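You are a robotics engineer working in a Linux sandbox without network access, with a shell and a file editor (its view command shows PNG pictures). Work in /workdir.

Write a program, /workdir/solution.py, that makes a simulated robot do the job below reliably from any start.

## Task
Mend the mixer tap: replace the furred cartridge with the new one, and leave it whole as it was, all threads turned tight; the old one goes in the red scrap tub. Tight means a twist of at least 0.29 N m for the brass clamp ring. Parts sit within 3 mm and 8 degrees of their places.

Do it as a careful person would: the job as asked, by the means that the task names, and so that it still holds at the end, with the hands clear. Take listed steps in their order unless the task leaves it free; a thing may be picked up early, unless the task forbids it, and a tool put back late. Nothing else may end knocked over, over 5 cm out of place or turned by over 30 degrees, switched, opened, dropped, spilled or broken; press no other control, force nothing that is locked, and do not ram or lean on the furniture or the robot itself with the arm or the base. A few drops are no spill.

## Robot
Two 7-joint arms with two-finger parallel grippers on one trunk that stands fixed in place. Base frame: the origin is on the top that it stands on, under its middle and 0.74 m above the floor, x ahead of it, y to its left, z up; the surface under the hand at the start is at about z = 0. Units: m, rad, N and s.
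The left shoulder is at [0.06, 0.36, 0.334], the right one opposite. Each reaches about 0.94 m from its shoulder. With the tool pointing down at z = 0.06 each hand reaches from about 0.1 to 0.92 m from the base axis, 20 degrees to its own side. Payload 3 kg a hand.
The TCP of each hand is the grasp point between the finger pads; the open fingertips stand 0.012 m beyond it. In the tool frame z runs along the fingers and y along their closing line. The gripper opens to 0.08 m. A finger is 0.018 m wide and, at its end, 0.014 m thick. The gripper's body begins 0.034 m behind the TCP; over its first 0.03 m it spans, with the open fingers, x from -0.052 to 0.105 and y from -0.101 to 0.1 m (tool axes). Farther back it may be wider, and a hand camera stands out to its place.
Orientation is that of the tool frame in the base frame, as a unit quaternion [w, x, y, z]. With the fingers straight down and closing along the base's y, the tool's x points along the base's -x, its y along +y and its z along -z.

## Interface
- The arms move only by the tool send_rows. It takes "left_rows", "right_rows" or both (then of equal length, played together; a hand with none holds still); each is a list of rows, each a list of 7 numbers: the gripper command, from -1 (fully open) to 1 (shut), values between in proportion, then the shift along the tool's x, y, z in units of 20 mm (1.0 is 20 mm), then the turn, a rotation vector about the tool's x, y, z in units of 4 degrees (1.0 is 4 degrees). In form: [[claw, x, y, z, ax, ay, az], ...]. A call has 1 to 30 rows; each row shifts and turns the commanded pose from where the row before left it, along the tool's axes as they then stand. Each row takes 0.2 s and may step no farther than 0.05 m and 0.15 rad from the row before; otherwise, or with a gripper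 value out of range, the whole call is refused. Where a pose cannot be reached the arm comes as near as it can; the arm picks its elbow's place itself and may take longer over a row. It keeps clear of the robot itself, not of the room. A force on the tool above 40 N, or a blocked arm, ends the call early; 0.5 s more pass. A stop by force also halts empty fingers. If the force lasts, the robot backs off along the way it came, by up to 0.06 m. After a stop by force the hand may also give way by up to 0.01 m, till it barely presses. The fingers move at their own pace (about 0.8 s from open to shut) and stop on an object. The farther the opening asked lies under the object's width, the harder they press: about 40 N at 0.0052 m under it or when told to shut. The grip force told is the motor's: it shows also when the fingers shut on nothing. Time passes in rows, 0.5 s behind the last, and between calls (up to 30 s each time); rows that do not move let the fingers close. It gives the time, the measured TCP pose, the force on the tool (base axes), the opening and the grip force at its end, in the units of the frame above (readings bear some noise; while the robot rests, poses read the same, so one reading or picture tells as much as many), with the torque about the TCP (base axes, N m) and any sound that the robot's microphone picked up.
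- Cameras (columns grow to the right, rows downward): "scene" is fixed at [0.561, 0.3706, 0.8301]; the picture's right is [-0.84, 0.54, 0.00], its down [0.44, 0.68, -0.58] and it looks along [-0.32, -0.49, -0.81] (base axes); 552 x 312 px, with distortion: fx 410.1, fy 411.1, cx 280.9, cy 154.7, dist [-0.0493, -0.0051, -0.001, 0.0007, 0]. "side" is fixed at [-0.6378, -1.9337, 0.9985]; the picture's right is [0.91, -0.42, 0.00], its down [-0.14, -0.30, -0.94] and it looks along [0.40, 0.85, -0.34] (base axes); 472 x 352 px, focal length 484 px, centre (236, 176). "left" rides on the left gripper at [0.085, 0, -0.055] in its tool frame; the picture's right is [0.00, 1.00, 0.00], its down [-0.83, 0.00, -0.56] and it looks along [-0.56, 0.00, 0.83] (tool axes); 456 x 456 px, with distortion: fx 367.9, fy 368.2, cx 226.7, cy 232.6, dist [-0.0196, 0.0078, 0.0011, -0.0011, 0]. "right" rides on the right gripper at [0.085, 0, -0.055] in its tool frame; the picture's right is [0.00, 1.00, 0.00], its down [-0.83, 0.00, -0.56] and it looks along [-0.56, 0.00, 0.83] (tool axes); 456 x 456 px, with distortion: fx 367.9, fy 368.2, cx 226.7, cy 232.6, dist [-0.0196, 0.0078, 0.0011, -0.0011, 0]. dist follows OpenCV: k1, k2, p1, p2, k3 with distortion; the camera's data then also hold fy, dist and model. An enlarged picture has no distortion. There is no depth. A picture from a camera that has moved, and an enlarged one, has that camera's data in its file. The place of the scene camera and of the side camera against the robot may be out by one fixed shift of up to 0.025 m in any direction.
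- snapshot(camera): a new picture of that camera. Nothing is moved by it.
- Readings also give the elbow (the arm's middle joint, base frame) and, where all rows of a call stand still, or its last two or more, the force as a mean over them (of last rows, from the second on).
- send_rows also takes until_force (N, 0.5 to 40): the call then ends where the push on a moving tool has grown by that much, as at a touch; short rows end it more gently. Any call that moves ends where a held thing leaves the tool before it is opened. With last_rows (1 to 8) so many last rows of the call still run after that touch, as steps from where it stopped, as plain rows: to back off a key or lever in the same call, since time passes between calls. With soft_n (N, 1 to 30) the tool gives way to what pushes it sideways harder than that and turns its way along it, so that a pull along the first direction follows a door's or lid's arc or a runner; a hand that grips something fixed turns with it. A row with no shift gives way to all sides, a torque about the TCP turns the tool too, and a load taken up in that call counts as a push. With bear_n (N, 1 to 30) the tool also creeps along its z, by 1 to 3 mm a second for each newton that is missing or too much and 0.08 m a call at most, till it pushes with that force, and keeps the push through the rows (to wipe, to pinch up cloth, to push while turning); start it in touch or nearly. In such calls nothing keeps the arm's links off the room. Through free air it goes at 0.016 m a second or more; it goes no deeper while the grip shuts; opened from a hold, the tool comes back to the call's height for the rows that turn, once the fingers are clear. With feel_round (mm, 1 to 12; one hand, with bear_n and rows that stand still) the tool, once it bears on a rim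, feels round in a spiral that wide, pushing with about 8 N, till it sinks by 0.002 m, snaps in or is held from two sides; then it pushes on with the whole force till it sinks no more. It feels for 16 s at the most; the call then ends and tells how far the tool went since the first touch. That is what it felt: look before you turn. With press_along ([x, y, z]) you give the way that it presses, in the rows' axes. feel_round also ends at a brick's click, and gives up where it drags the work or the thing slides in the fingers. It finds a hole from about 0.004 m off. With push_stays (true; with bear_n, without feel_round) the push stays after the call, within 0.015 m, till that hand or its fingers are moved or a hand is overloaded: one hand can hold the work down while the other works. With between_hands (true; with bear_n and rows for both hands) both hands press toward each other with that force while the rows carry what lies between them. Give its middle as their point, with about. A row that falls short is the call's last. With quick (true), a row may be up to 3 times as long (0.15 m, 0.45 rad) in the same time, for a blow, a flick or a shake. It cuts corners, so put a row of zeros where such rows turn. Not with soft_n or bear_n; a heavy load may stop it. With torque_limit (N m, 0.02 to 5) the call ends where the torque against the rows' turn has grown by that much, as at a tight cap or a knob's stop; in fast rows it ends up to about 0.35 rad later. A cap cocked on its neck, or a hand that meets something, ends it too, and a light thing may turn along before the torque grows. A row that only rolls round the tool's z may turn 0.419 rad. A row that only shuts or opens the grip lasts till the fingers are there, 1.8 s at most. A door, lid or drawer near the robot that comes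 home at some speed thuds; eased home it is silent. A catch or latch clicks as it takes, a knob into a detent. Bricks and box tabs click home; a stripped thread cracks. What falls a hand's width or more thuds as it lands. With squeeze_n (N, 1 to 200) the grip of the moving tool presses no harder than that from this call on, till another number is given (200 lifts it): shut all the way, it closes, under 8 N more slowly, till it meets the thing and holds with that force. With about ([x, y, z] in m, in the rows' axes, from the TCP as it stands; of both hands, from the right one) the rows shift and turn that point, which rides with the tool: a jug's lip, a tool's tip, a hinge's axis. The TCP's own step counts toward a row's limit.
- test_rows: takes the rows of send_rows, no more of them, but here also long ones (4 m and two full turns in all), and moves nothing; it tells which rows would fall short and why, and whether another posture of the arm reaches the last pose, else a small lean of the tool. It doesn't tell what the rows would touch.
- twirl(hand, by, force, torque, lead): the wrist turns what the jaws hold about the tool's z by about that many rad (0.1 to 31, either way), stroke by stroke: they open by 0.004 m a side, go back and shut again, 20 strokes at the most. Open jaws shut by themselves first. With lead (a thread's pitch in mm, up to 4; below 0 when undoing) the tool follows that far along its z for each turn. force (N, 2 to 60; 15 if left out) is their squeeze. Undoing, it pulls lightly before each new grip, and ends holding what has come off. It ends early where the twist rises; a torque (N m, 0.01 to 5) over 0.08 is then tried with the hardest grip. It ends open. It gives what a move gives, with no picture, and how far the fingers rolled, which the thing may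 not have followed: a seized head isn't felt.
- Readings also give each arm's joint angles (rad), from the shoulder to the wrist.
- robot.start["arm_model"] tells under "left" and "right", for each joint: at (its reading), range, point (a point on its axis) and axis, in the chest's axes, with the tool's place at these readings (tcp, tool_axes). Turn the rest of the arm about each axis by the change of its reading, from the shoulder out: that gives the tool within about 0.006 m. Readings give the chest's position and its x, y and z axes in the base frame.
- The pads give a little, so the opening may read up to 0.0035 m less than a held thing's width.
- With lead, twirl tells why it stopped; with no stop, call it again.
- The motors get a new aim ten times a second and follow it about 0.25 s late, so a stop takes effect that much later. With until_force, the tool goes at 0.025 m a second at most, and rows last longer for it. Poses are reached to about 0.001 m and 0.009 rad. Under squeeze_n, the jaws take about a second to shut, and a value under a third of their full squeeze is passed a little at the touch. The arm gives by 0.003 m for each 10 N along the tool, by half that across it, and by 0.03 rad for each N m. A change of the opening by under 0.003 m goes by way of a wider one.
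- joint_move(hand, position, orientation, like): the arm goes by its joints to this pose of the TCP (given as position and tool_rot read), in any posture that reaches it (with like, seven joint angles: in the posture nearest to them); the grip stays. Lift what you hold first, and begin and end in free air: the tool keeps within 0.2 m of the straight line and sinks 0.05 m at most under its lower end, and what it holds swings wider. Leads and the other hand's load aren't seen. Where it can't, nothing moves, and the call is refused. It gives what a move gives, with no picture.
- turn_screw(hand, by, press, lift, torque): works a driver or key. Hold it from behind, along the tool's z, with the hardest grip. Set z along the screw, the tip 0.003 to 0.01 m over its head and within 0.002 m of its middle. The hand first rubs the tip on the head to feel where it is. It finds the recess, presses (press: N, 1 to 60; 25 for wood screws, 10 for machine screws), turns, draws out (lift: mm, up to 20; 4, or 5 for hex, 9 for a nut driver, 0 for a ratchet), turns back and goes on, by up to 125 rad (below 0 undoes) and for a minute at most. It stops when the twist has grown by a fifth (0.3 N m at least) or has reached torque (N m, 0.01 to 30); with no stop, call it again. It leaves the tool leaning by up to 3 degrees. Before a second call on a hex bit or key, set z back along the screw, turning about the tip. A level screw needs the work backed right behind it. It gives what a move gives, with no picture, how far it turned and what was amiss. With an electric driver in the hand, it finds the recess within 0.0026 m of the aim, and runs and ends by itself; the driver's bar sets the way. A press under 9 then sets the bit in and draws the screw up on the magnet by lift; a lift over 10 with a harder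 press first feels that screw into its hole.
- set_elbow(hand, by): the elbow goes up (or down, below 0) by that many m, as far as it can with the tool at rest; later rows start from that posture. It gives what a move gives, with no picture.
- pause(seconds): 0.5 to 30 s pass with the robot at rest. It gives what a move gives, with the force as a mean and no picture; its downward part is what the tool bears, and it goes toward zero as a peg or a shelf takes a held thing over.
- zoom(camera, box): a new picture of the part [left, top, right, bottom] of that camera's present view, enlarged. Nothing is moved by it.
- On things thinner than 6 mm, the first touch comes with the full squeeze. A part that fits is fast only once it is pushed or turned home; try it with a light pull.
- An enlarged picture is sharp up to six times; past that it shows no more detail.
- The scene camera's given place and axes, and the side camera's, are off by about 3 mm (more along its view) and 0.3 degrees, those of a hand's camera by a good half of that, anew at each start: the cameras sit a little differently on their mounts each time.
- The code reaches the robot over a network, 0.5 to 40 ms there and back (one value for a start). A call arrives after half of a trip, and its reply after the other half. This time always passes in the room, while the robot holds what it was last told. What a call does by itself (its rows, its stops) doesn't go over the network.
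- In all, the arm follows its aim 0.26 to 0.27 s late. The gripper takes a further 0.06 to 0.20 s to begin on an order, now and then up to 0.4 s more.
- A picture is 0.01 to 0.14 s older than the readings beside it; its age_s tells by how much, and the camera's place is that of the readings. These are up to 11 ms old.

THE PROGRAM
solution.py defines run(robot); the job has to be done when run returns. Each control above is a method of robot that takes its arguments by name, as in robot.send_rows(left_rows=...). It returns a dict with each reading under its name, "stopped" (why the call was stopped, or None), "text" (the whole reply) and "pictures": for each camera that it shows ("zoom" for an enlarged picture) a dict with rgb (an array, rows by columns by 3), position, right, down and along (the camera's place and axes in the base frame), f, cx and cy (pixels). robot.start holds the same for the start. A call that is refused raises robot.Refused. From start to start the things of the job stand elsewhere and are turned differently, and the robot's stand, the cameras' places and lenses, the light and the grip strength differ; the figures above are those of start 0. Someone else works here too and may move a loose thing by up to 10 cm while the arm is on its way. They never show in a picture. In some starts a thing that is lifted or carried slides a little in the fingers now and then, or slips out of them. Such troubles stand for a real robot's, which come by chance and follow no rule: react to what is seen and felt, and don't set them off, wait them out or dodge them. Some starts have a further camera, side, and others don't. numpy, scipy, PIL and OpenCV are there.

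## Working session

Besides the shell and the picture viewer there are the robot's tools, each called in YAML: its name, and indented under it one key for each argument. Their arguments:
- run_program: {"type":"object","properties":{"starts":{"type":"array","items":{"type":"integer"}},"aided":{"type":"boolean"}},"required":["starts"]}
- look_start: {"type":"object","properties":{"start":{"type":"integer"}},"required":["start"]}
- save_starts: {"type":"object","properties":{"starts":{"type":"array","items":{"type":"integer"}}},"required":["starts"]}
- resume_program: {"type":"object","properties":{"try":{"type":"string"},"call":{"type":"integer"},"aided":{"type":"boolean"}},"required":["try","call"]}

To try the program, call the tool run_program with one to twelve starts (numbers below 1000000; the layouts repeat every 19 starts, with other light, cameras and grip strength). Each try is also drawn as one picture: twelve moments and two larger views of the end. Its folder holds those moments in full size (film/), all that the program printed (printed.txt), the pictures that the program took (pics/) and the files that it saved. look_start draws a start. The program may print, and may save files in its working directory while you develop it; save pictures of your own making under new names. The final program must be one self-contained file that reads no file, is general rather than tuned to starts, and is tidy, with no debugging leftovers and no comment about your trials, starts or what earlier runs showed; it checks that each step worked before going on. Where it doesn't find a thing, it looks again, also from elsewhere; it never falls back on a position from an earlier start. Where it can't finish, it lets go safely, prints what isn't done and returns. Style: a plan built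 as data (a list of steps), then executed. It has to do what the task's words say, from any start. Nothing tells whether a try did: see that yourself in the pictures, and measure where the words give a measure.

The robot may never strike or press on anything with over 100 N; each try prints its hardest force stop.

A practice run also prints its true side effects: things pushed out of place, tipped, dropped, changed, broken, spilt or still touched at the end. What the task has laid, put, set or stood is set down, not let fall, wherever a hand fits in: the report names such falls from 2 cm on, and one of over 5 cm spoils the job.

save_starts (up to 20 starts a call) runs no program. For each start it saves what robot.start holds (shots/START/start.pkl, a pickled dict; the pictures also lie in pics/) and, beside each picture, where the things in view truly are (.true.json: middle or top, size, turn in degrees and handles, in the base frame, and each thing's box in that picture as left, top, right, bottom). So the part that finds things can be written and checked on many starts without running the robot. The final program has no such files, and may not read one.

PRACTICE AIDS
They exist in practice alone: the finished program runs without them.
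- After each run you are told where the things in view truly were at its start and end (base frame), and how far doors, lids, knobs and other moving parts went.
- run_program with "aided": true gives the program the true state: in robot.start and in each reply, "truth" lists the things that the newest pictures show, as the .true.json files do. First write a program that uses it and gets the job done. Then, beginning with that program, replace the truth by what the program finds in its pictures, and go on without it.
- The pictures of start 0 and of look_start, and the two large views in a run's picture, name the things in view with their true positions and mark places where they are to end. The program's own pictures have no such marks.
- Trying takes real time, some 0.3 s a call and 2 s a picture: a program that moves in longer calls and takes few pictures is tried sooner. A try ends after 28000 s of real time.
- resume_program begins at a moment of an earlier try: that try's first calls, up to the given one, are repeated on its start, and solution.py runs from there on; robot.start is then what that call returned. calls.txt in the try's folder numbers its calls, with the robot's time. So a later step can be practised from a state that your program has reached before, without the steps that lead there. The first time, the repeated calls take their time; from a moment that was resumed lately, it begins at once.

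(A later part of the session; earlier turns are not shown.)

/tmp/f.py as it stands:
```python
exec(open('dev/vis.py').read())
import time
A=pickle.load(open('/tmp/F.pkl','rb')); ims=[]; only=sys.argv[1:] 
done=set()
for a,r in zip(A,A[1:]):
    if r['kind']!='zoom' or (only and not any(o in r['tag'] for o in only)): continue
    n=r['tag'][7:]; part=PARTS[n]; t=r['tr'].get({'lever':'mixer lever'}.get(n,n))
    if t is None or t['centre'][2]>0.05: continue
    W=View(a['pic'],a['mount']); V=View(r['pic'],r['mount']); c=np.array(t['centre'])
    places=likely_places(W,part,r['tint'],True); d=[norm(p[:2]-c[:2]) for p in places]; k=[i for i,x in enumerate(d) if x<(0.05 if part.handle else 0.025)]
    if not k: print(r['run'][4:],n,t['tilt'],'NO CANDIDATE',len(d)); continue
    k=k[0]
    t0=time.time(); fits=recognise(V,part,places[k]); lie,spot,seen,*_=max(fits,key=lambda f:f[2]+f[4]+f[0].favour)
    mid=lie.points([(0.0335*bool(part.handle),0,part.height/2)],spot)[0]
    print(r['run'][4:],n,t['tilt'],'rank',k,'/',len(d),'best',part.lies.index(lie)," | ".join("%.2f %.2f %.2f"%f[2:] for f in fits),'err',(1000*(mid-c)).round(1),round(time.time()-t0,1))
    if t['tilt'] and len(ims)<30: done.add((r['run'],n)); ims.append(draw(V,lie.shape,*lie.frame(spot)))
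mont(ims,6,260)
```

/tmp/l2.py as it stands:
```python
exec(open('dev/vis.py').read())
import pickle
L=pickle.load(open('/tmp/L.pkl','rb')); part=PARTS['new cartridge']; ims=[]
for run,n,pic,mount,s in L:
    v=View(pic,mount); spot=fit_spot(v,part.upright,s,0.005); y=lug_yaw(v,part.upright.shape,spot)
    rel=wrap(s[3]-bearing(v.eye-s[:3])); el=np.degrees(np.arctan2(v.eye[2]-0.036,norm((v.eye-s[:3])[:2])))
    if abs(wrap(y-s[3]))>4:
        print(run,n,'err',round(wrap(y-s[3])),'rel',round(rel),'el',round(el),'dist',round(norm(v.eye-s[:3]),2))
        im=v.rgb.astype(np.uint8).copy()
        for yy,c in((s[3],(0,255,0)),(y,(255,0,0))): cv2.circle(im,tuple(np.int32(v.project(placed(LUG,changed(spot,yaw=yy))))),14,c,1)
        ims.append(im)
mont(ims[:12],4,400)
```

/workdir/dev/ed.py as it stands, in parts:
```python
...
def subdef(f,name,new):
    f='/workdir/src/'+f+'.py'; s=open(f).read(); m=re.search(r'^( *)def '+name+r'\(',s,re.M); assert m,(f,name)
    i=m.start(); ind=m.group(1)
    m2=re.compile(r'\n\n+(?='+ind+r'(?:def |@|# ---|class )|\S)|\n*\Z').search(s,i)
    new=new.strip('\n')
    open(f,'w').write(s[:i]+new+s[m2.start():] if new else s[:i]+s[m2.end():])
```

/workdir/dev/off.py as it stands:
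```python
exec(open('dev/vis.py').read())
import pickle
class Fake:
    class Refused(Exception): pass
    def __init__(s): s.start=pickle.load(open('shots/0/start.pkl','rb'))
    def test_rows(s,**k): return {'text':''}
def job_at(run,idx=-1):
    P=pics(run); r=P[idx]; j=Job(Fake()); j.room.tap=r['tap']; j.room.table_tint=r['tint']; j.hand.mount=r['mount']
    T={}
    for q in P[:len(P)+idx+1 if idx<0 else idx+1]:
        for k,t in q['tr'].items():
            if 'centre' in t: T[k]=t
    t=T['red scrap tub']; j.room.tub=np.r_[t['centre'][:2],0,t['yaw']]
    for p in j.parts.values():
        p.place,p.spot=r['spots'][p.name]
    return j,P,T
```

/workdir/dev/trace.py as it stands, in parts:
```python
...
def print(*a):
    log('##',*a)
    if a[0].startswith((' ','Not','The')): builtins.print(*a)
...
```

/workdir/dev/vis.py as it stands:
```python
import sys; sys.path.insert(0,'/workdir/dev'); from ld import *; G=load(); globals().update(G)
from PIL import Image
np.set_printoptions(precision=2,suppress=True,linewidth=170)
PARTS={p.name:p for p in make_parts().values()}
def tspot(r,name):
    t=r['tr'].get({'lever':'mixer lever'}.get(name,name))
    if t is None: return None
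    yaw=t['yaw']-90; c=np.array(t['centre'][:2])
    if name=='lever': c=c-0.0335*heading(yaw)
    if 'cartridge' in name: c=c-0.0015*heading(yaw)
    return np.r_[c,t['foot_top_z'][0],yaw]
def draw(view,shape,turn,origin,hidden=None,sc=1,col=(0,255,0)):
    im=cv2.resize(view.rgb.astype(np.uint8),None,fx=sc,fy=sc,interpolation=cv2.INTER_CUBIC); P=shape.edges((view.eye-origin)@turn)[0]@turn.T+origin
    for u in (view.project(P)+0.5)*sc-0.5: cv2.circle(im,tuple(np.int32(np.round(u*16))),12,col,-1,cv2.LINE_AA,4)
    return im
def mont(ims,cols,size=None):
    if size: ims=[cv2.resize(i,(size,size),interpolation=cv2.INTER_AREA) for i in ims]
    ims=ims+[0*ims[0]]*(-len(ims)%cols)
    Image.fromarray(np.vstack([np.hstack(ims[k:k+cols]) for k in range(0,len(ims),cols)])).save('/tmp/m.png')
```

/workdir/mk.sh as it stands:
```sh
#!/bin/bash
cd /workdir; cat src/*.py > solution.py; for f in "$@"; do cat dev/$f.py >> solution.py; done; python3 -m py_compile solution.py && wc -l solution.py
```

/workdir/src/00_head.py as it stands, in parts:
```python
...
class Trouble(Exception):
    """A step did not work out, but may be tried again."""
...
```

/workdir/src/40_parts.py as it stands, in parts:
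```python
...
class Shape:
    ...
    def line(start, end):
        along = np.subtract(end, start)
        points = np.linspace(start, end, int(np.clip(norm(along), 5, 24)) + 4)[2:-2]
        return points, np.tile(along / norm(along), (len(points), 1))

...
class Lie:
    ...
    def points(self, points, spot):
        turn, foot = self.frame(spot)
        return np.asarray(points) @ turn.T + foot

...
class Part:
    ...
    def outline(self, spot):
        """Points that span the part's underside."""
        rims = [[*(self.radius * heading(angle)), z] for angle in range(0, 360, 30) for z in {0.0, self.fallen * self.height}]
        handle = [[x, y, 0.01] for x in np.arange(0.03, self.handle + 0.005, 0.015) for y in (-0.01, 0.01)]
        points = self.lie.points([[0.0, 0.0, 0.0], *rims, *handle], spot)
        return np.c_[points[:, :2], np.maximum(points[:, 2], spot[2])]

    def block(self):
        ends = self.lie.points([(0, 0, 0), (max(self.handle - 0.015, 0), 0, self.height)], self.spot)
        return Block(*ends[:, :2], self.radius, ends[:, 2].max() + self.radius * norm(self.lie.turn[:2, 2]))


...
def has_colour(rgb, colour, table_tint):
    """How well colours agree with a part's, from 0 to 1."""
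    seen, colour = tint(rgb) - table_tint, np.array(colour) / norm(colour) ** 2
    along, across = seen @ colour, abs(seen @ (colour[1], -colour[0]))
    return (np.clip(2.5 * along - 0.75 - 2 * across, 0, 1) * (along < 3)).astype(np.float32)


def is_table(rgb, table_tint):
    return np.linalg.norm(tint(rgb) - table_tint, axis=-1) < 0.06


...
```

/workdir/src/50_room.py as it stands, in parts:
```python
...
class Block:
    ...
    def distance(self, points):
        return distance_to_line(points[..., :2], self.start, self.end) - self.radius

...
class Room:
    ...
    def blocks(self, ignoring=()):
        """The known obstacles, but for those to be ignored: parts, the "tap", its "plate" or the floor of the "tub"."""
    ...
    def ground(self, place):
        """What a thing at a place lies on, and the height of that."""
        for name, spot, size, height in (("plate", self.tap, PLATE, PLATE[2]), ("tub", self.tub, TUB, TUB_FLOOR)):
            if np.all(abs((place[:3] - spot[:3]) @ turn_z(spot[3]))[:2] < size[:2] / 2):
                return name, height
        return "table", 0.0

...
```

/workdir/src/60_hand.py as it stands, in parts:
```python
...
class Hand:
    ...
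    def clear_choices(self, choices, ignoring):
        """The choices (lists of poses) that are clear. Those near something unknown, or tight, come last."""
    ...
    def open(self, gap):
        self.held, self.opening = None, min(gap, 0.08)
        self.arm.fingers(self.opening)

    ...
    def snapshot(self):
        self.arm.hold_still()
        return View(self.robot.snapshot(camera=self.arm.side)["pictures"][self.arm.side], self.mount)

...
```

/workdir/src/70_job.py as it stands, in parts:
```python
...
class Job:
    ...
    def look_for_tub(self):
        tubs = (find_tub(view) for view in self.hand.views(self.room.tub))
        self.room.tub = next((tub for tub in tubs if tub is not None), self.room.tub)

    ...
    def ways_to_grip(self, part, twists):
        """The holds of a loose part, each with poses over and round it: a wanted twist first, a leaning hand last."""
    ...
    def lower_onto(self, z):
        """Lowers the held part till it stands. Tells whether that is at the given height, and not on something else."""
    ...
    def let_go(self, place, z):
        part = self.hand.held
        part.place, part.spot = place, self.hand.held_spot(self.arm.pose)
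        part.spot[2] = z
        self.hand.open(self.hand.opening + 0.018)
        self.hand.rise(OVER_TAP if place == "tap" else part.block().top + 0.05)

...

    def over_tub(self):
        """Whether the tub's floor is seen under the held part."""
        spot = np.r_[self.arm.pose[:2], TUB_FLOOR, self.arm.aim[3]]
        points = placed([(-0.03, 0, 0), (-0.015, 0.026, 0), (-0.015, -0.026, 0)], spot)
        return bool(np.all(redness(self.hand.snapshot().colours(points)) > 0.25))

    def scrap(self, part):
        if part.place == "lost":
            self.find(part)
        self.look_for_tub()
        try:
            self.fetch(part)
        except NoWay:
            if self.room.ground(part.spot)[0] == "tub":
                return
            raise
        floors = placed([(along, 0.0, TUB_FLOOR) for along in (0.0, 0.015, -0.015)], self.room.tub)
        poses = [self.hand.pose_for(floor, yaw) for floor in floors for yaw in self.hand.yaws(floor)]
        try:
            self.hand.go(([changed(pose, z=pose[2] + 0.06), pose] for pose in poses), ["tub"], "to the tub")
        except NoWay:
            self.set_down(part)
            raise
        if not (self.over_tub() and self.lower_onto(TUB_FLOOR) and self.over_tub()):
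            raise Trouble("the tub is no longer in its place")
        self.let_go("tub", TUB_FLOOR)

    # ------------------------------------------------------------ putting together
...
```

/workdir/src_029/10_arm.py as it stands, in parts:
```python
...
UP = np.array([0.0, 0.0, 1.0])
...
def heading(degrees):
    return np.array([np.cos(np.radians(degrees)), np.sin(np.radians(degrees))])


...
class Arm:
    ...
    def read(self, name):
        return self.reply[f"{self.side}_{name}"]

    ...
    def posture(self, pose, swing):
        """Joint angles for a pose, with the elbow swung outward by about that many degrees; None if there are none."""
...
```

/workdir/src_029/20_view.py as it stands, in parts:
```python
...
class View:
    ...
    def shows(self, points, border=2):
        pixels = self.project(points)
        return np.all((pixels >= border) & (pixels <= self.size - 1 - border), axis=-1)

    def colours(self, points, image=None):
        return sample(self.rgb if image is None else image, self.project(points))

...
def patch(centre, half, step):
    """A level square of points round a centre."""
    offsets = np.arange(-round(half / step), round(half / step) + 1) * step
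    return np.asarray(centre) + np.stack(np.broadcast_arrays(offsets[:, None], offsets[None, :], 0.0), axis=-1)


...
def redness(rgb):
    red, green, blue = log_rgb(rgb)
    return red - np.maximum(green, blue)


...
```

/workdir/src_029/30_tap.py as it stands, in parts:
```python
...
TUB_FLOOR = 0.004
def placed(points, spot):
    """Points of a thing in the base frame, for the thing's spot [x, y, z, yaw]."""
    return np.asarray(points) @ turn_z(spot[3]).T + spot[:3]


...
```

```bash
cd /workdir && cat > /tmp/e.py <<'E'
import sys; sys.path.insert(0,'/workdir/dev'); from ed import *
f='70_job'
subdef(f,'over_tub','''
    def over_tub(self):
        """Whether red, and hardly any bare table, is seen where the tub's floor should be."""
        view, floor = self.hand.snapshot(), placed(patch((0, 0, TUB_FLOOR), 1.0, 0.1) * (0.05, 0.035, 1), self.room.tub)
        seen = view.colours(floor)[view.shows(floor)]
        return np.mean(redness(seen) > 0.25) > 0.15 and np.mean(is_table(seen, self.room.table_tint)) < 0.08
''')
sub(f,'''        if not (self.over_tub() and self.lower_onto(TUB_FLOOR) and self.over_tub()):
            raise Trouble("the tub is no longer in its place")
        self.let_go("tub", TUB_FLOOR)
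''','''        if not (self.over_tub() and self.lower_onto(TUB_FLOOR)):
            raise Trouble("the tub is no longer in its place")
        self.let_go("table", TUB_FLOOR)
        self.look_for_tub()
        if not (self.room.ground(part.spot)[0] == "tub" and self.sees_colour(part)):
            part.place = "lost"
            raise Trouble(f"the {part.name} is not seen in the tub")

    def sees_colour(self, part):
        """Whether the part's colour is seen at its spot."""
        seen = self.hand.snapshot().colours(patch(part.spot[:3] + 0.02 * UP, 0.03, 0.002))
        return has_colour(seen, part.colour, self.room.table_tint).mean() > 0.06
''')
E
python3 /tmp/e.py; cat > /tmp/mc.py <<'E'
exec(open('dev/off.py').read())
from collections import Counter
rng=np.random.default_rng(0)
def first(j,part):
    for k,(hold,ways) in enumerate(j.ways_to_grip(part,())):
        j.hand.opening=min(hold.width+hold.spare,0.08)
        for w in j.hand.clear_choices(ways,[part,j.room.ground(part.spot)[0]]):
            if ok(j,w[1]): return k
    return None
def ok(j,p):
    pts=j.hand.points([p])[0]
    if any(np.maximum(b.distance(pts)+0.02,pts[:,2]-b.top).min()<0 for b in j.room.robot): return False
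    return j.arm.posture(p,35) is not None
for key,li in (('old cartridge',1),('lever',0),('lever',1),('lever',2),('dome',0),('clamp ring',0),('stop ring',0)):
  C=Counter()
  for s in (31,36,39,23,37):
    j,P,T=job_at(f'029_start{s}'); part=j.parts[key]
    for p in j.parts.values():
        if p.place=='lost': p.place='hand'
    if key!='old cartridge': j.parts['old cartridge'].place='hand'
    part.place='table'; part.lie=part.lies[li]
    if s!=23 and key=='old cartridge': print(s,first(j,part))
    n=0
    while n<14:
        a=rng.uniform(0,1); xy=j.room.tap[:2]*(1-a)+a*(j.room.tub[:2] if 'cart' in key else j.room.tap[:2]+0.18*heading(rng.uniform(0,360)))+rng.normal(0,0.04,2)
        part.spot=np.r_[xy,0,rng.uniform(0,360)]; g,part.spot[2]=j.room.ground(part.spot)
        pts=np.concatenate([part.outline(part.spot),part.outline(part.spot).mean(axis=0)[None]])
        bl=[b for b in j.room.blocks([part,g]) if b.top!=0.1]+j.room.robot
        if xy[0]<-0.03 or min(b.distance(pts).min() for b in bl)<-0.003: continue
        n+=1; C[first(j,part)]+=1
  print(key,li,C,flush=True)
E
time python3 /tmp/mc.py
```

```text
31 0
36 0
39 3
37 3
old cartridge 1 Counter({None: 34, 0: 15, 3: 13, 7: 4, 2: 3, 4: 1})
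lever 0 Counter({None: 32, 0: 19, 1: 8, 3: 7, 2: 4})
lever 1 Counter({None: 28, 0: 21, 3: 10, 1: 9, 2: 2})
lever 2 Counter({None: 27, 0: 21, 1: 14, 3: 4, 2: 4})
dome 0 Counter({None: 34, 0: 26, 2: 10})
clamp ring 0 Counter({0: 31, None: 30, 2: 9})
stop ring 0 Counter({0: 35, None: 30, 2: 5})
real	2m40.234s
user	2m39.934s
sys	0m0.344s
```

```bash
cd /workdir && cat > /tmp/mc.py <<'E'
exec(open('dev/off.py').read())
from collections import Counter
import sys
rng=np.random.default_rng(0)
def first(j,part):
    clear=False
    for k,(hold,ways) in enumerate(j.ways_to_grip(part,())):
        j.hand.opening=min(hold.width+hold.spare,0.08)
        for w in j.hand.clear_choices(ways,[part,j.room.ground(part.spot)[0]]):
            clear=True
            if ok(j,w[1]): return k
    return -2 if clear else -1
def ok(j,p):
    pts=j.hand.points([p])[0]
    if any(np.maximum(b.distance(pts)+0.02,pts[:,2]-b.top).min()<0 for b in j.room.robot): return False
    return j.arm.posture(p,35) is not None
rows=[]
for key,li in (('old cartridge',1),('lever',2),('clamp ring',0)):
  C=Counter(); ims=[]
  for s in (31,36,39):
    j,P,T=job_at(f'029_start{s}'); part=j.parts[key]
    for p in j.parts.values():
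        if p.place=='lost': p.place='hand'
    if key!='old cartridge': j.parts['old cartridge'].place='hand'
    part.place='table'; part.lie=part.lies[li]
    im=np.full((500,500,3),255,np.uint8); px=lambda p:tuple(np.int32(np.round(250+1000*(np.array(p[:2])-j.room.tap[:2]))))
    for b in j.room.blocks([part])+j.room.robot: cv2.line(im,px(b.start),px(b.end),(int(220-1200*min(b.top,0.15)),)*3,int(2000*b.radius))
    n=0
    while n<40:
        xy=j.room.tap[:2]+rng.uniform(0.05,0.22)*heading(rng.uniform(0,360))
        part.spot=np.r_[xy,0,rng.uniform(0,360)]; g,part.spot[2]=j.room.ground(part.spot)
        pts=np.concatenate([part.outline(part.spot),part.outline(part.spot).mean(axis=0)[None]])
        bl=[b for b in j.room.blocks([part,g]) if b.top!=0.1]+j.room.robot
        if xy[0]<-0.03 or min(b.distance(pts).min() for b in bl)<-0.003: continue
        n+=1; k=first(j,part); C[k]+=1; b=part.block()
        cv2.line(im,px(b.start),px(b.end),{-1:(255,0,0),-2:(255,0,255),0:(0,160,0)}.get(k,(0,0,255)),3); cv2.circle(im,px(b.start),5,{-1:(255,0,0),-2:(255,0,255),0:(0,160,0)}.get(k,(0,0,255)),-1)
    rows.append(im)
  print(key,li,C,flush=True)
mont(rows,3)
E
time python3 /tmp/mc.py
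```

```text
old cartridge 1 Counter({0: 55, -2: 21, -1: 19, 3: 12, 4: 6, 2: 5, 7: 2})
lever 2 Counter({0: 55, -1: 23, 1: 17, -2: 16, 3: 5, 2: 4})
clamp ring 0 Counter({0: 50, -1: 43, 2: 14, -2: 13})
real	1m40.142s
user	1m39.994s
sys	0m0.156s
```

View /tmp/m.png

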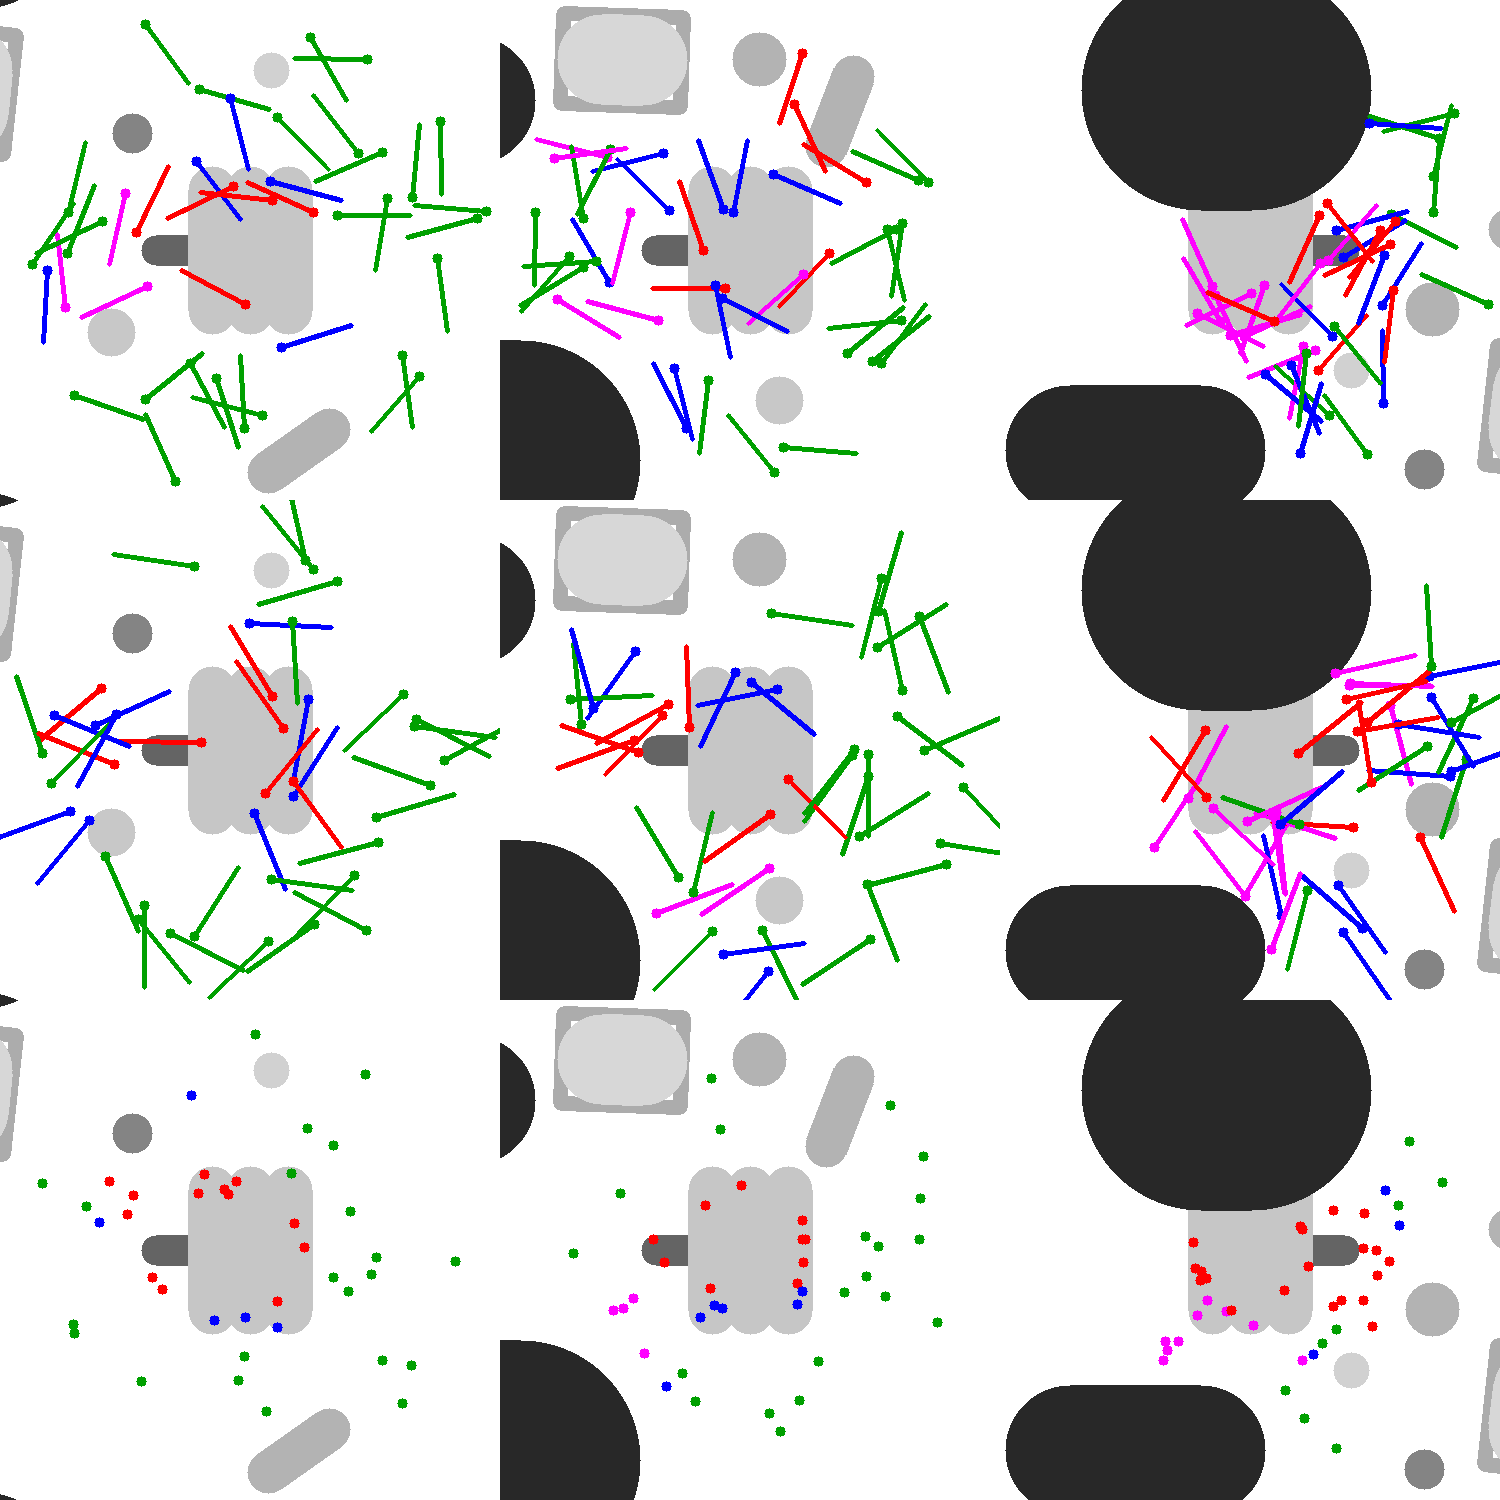

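```bash
cd /workdir && for d in runs/*; do f=$d/log.txt; [ -f $f ] || continue; grep -n -B1 -E 'held thing left|has left the fingers' $f | grep -v 'SLIP MADE' | grep -E 'held thing left' | while read l; do echo "$d $(echo $l | sed -E 's/ +/ /g' | cut -c1-190)"; done; done | head -40; echo; ls runs | cut -c1-3 | uniq -c | tr '\n' ' '
```

```text
runs/021_start0 399:[432 575s] send 15 [0.4712 0.1968 0.1996] [-11.9 -0.3 0. ] F [1.2, -0.4, 0.6] T 0.05 gap 0.0001 STOP stopped in row 10 (left hand): the held thing left the tool; the commanded pose is no
runs/021_start12 449:[483 600s] send 10 [0.3409 0.0086 0.2003] [-3.1 0. 0.7] F [-0.7, -0.2, 0.3] T 0.01 gap 0.0 STOP stopped in row 10 (left hand): the held thing left the tool; the commanded pose is now the
runs/022_start26 202:[228 294s] send 21 [0.3703 0.2046 0.2016] [8.7 0.1 0.1] F [-0.2, -0.5, -0.1] T -0.02 gap 0.0003 STOP stopped in row 14 (left hand): the held thing left the tool; the commanded pose is no
runs/027_start12 28:[40 49s] send 13 [ 0.3153 -0.0245 0.3198] [-18.9 0.1 0.1] F [0.3, 0.1, -0.2] T 0.01 gap 0.0 STOP stopped in row 8 (left hand): the held thing left the tool; the commanded pose is now the 
runs/029_start31 172:[191 257s] send 13 [ 0.1064 -0.1327 0.2001] [-84. 0.6 0.1] F [0.6, 0.2, -0.2] T 0.0 gap 0.0001 STOP stopped in row 10 (left hand): the held thing left the tool; the commanded pose is now
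runs/029_start32 381:[411 524s] send 4 [0.4585 0.0587 0.0631] [-6.9 0.2 0.3] F [0.13, -0.12, -0.14] T -0.01 gap 0.0 STOP stopped in row 3 (left hand): the held thing left the tool; the commanded pose is now 
runs/029_start35 607:[646 624s] send 10 [ 0.3405 -0.1128 0.1993] [-20.7 -0.4 -0.3] F [0.3, 0.4, 0.8] T 0.02 gap 0.0002 STOP stopped in row 8 (left hand): the held thing left the tool; the commanded pose is n

      1 002       1 003       1 004       1 005       1 006       1 007       3 008       1 009       1 010       1 011       1 012       1 013       8 014       2 015       8 016       2 017       2 018       2 019       1 020      12 021      12 022       1 023       1 024       8 025       1 026       4 027       1 028      12 029 
```

```bash
cd /workdir && ./mk.sh trace inj && python3 /tmp/l2.py 2>&1 | tail -5
```

```text
1945 solution.py
022_start26 209 err -90 rel -79 el 63 dist 0.22
025_start7 191 err -90 rel -79 el 63 dist 0.22
```

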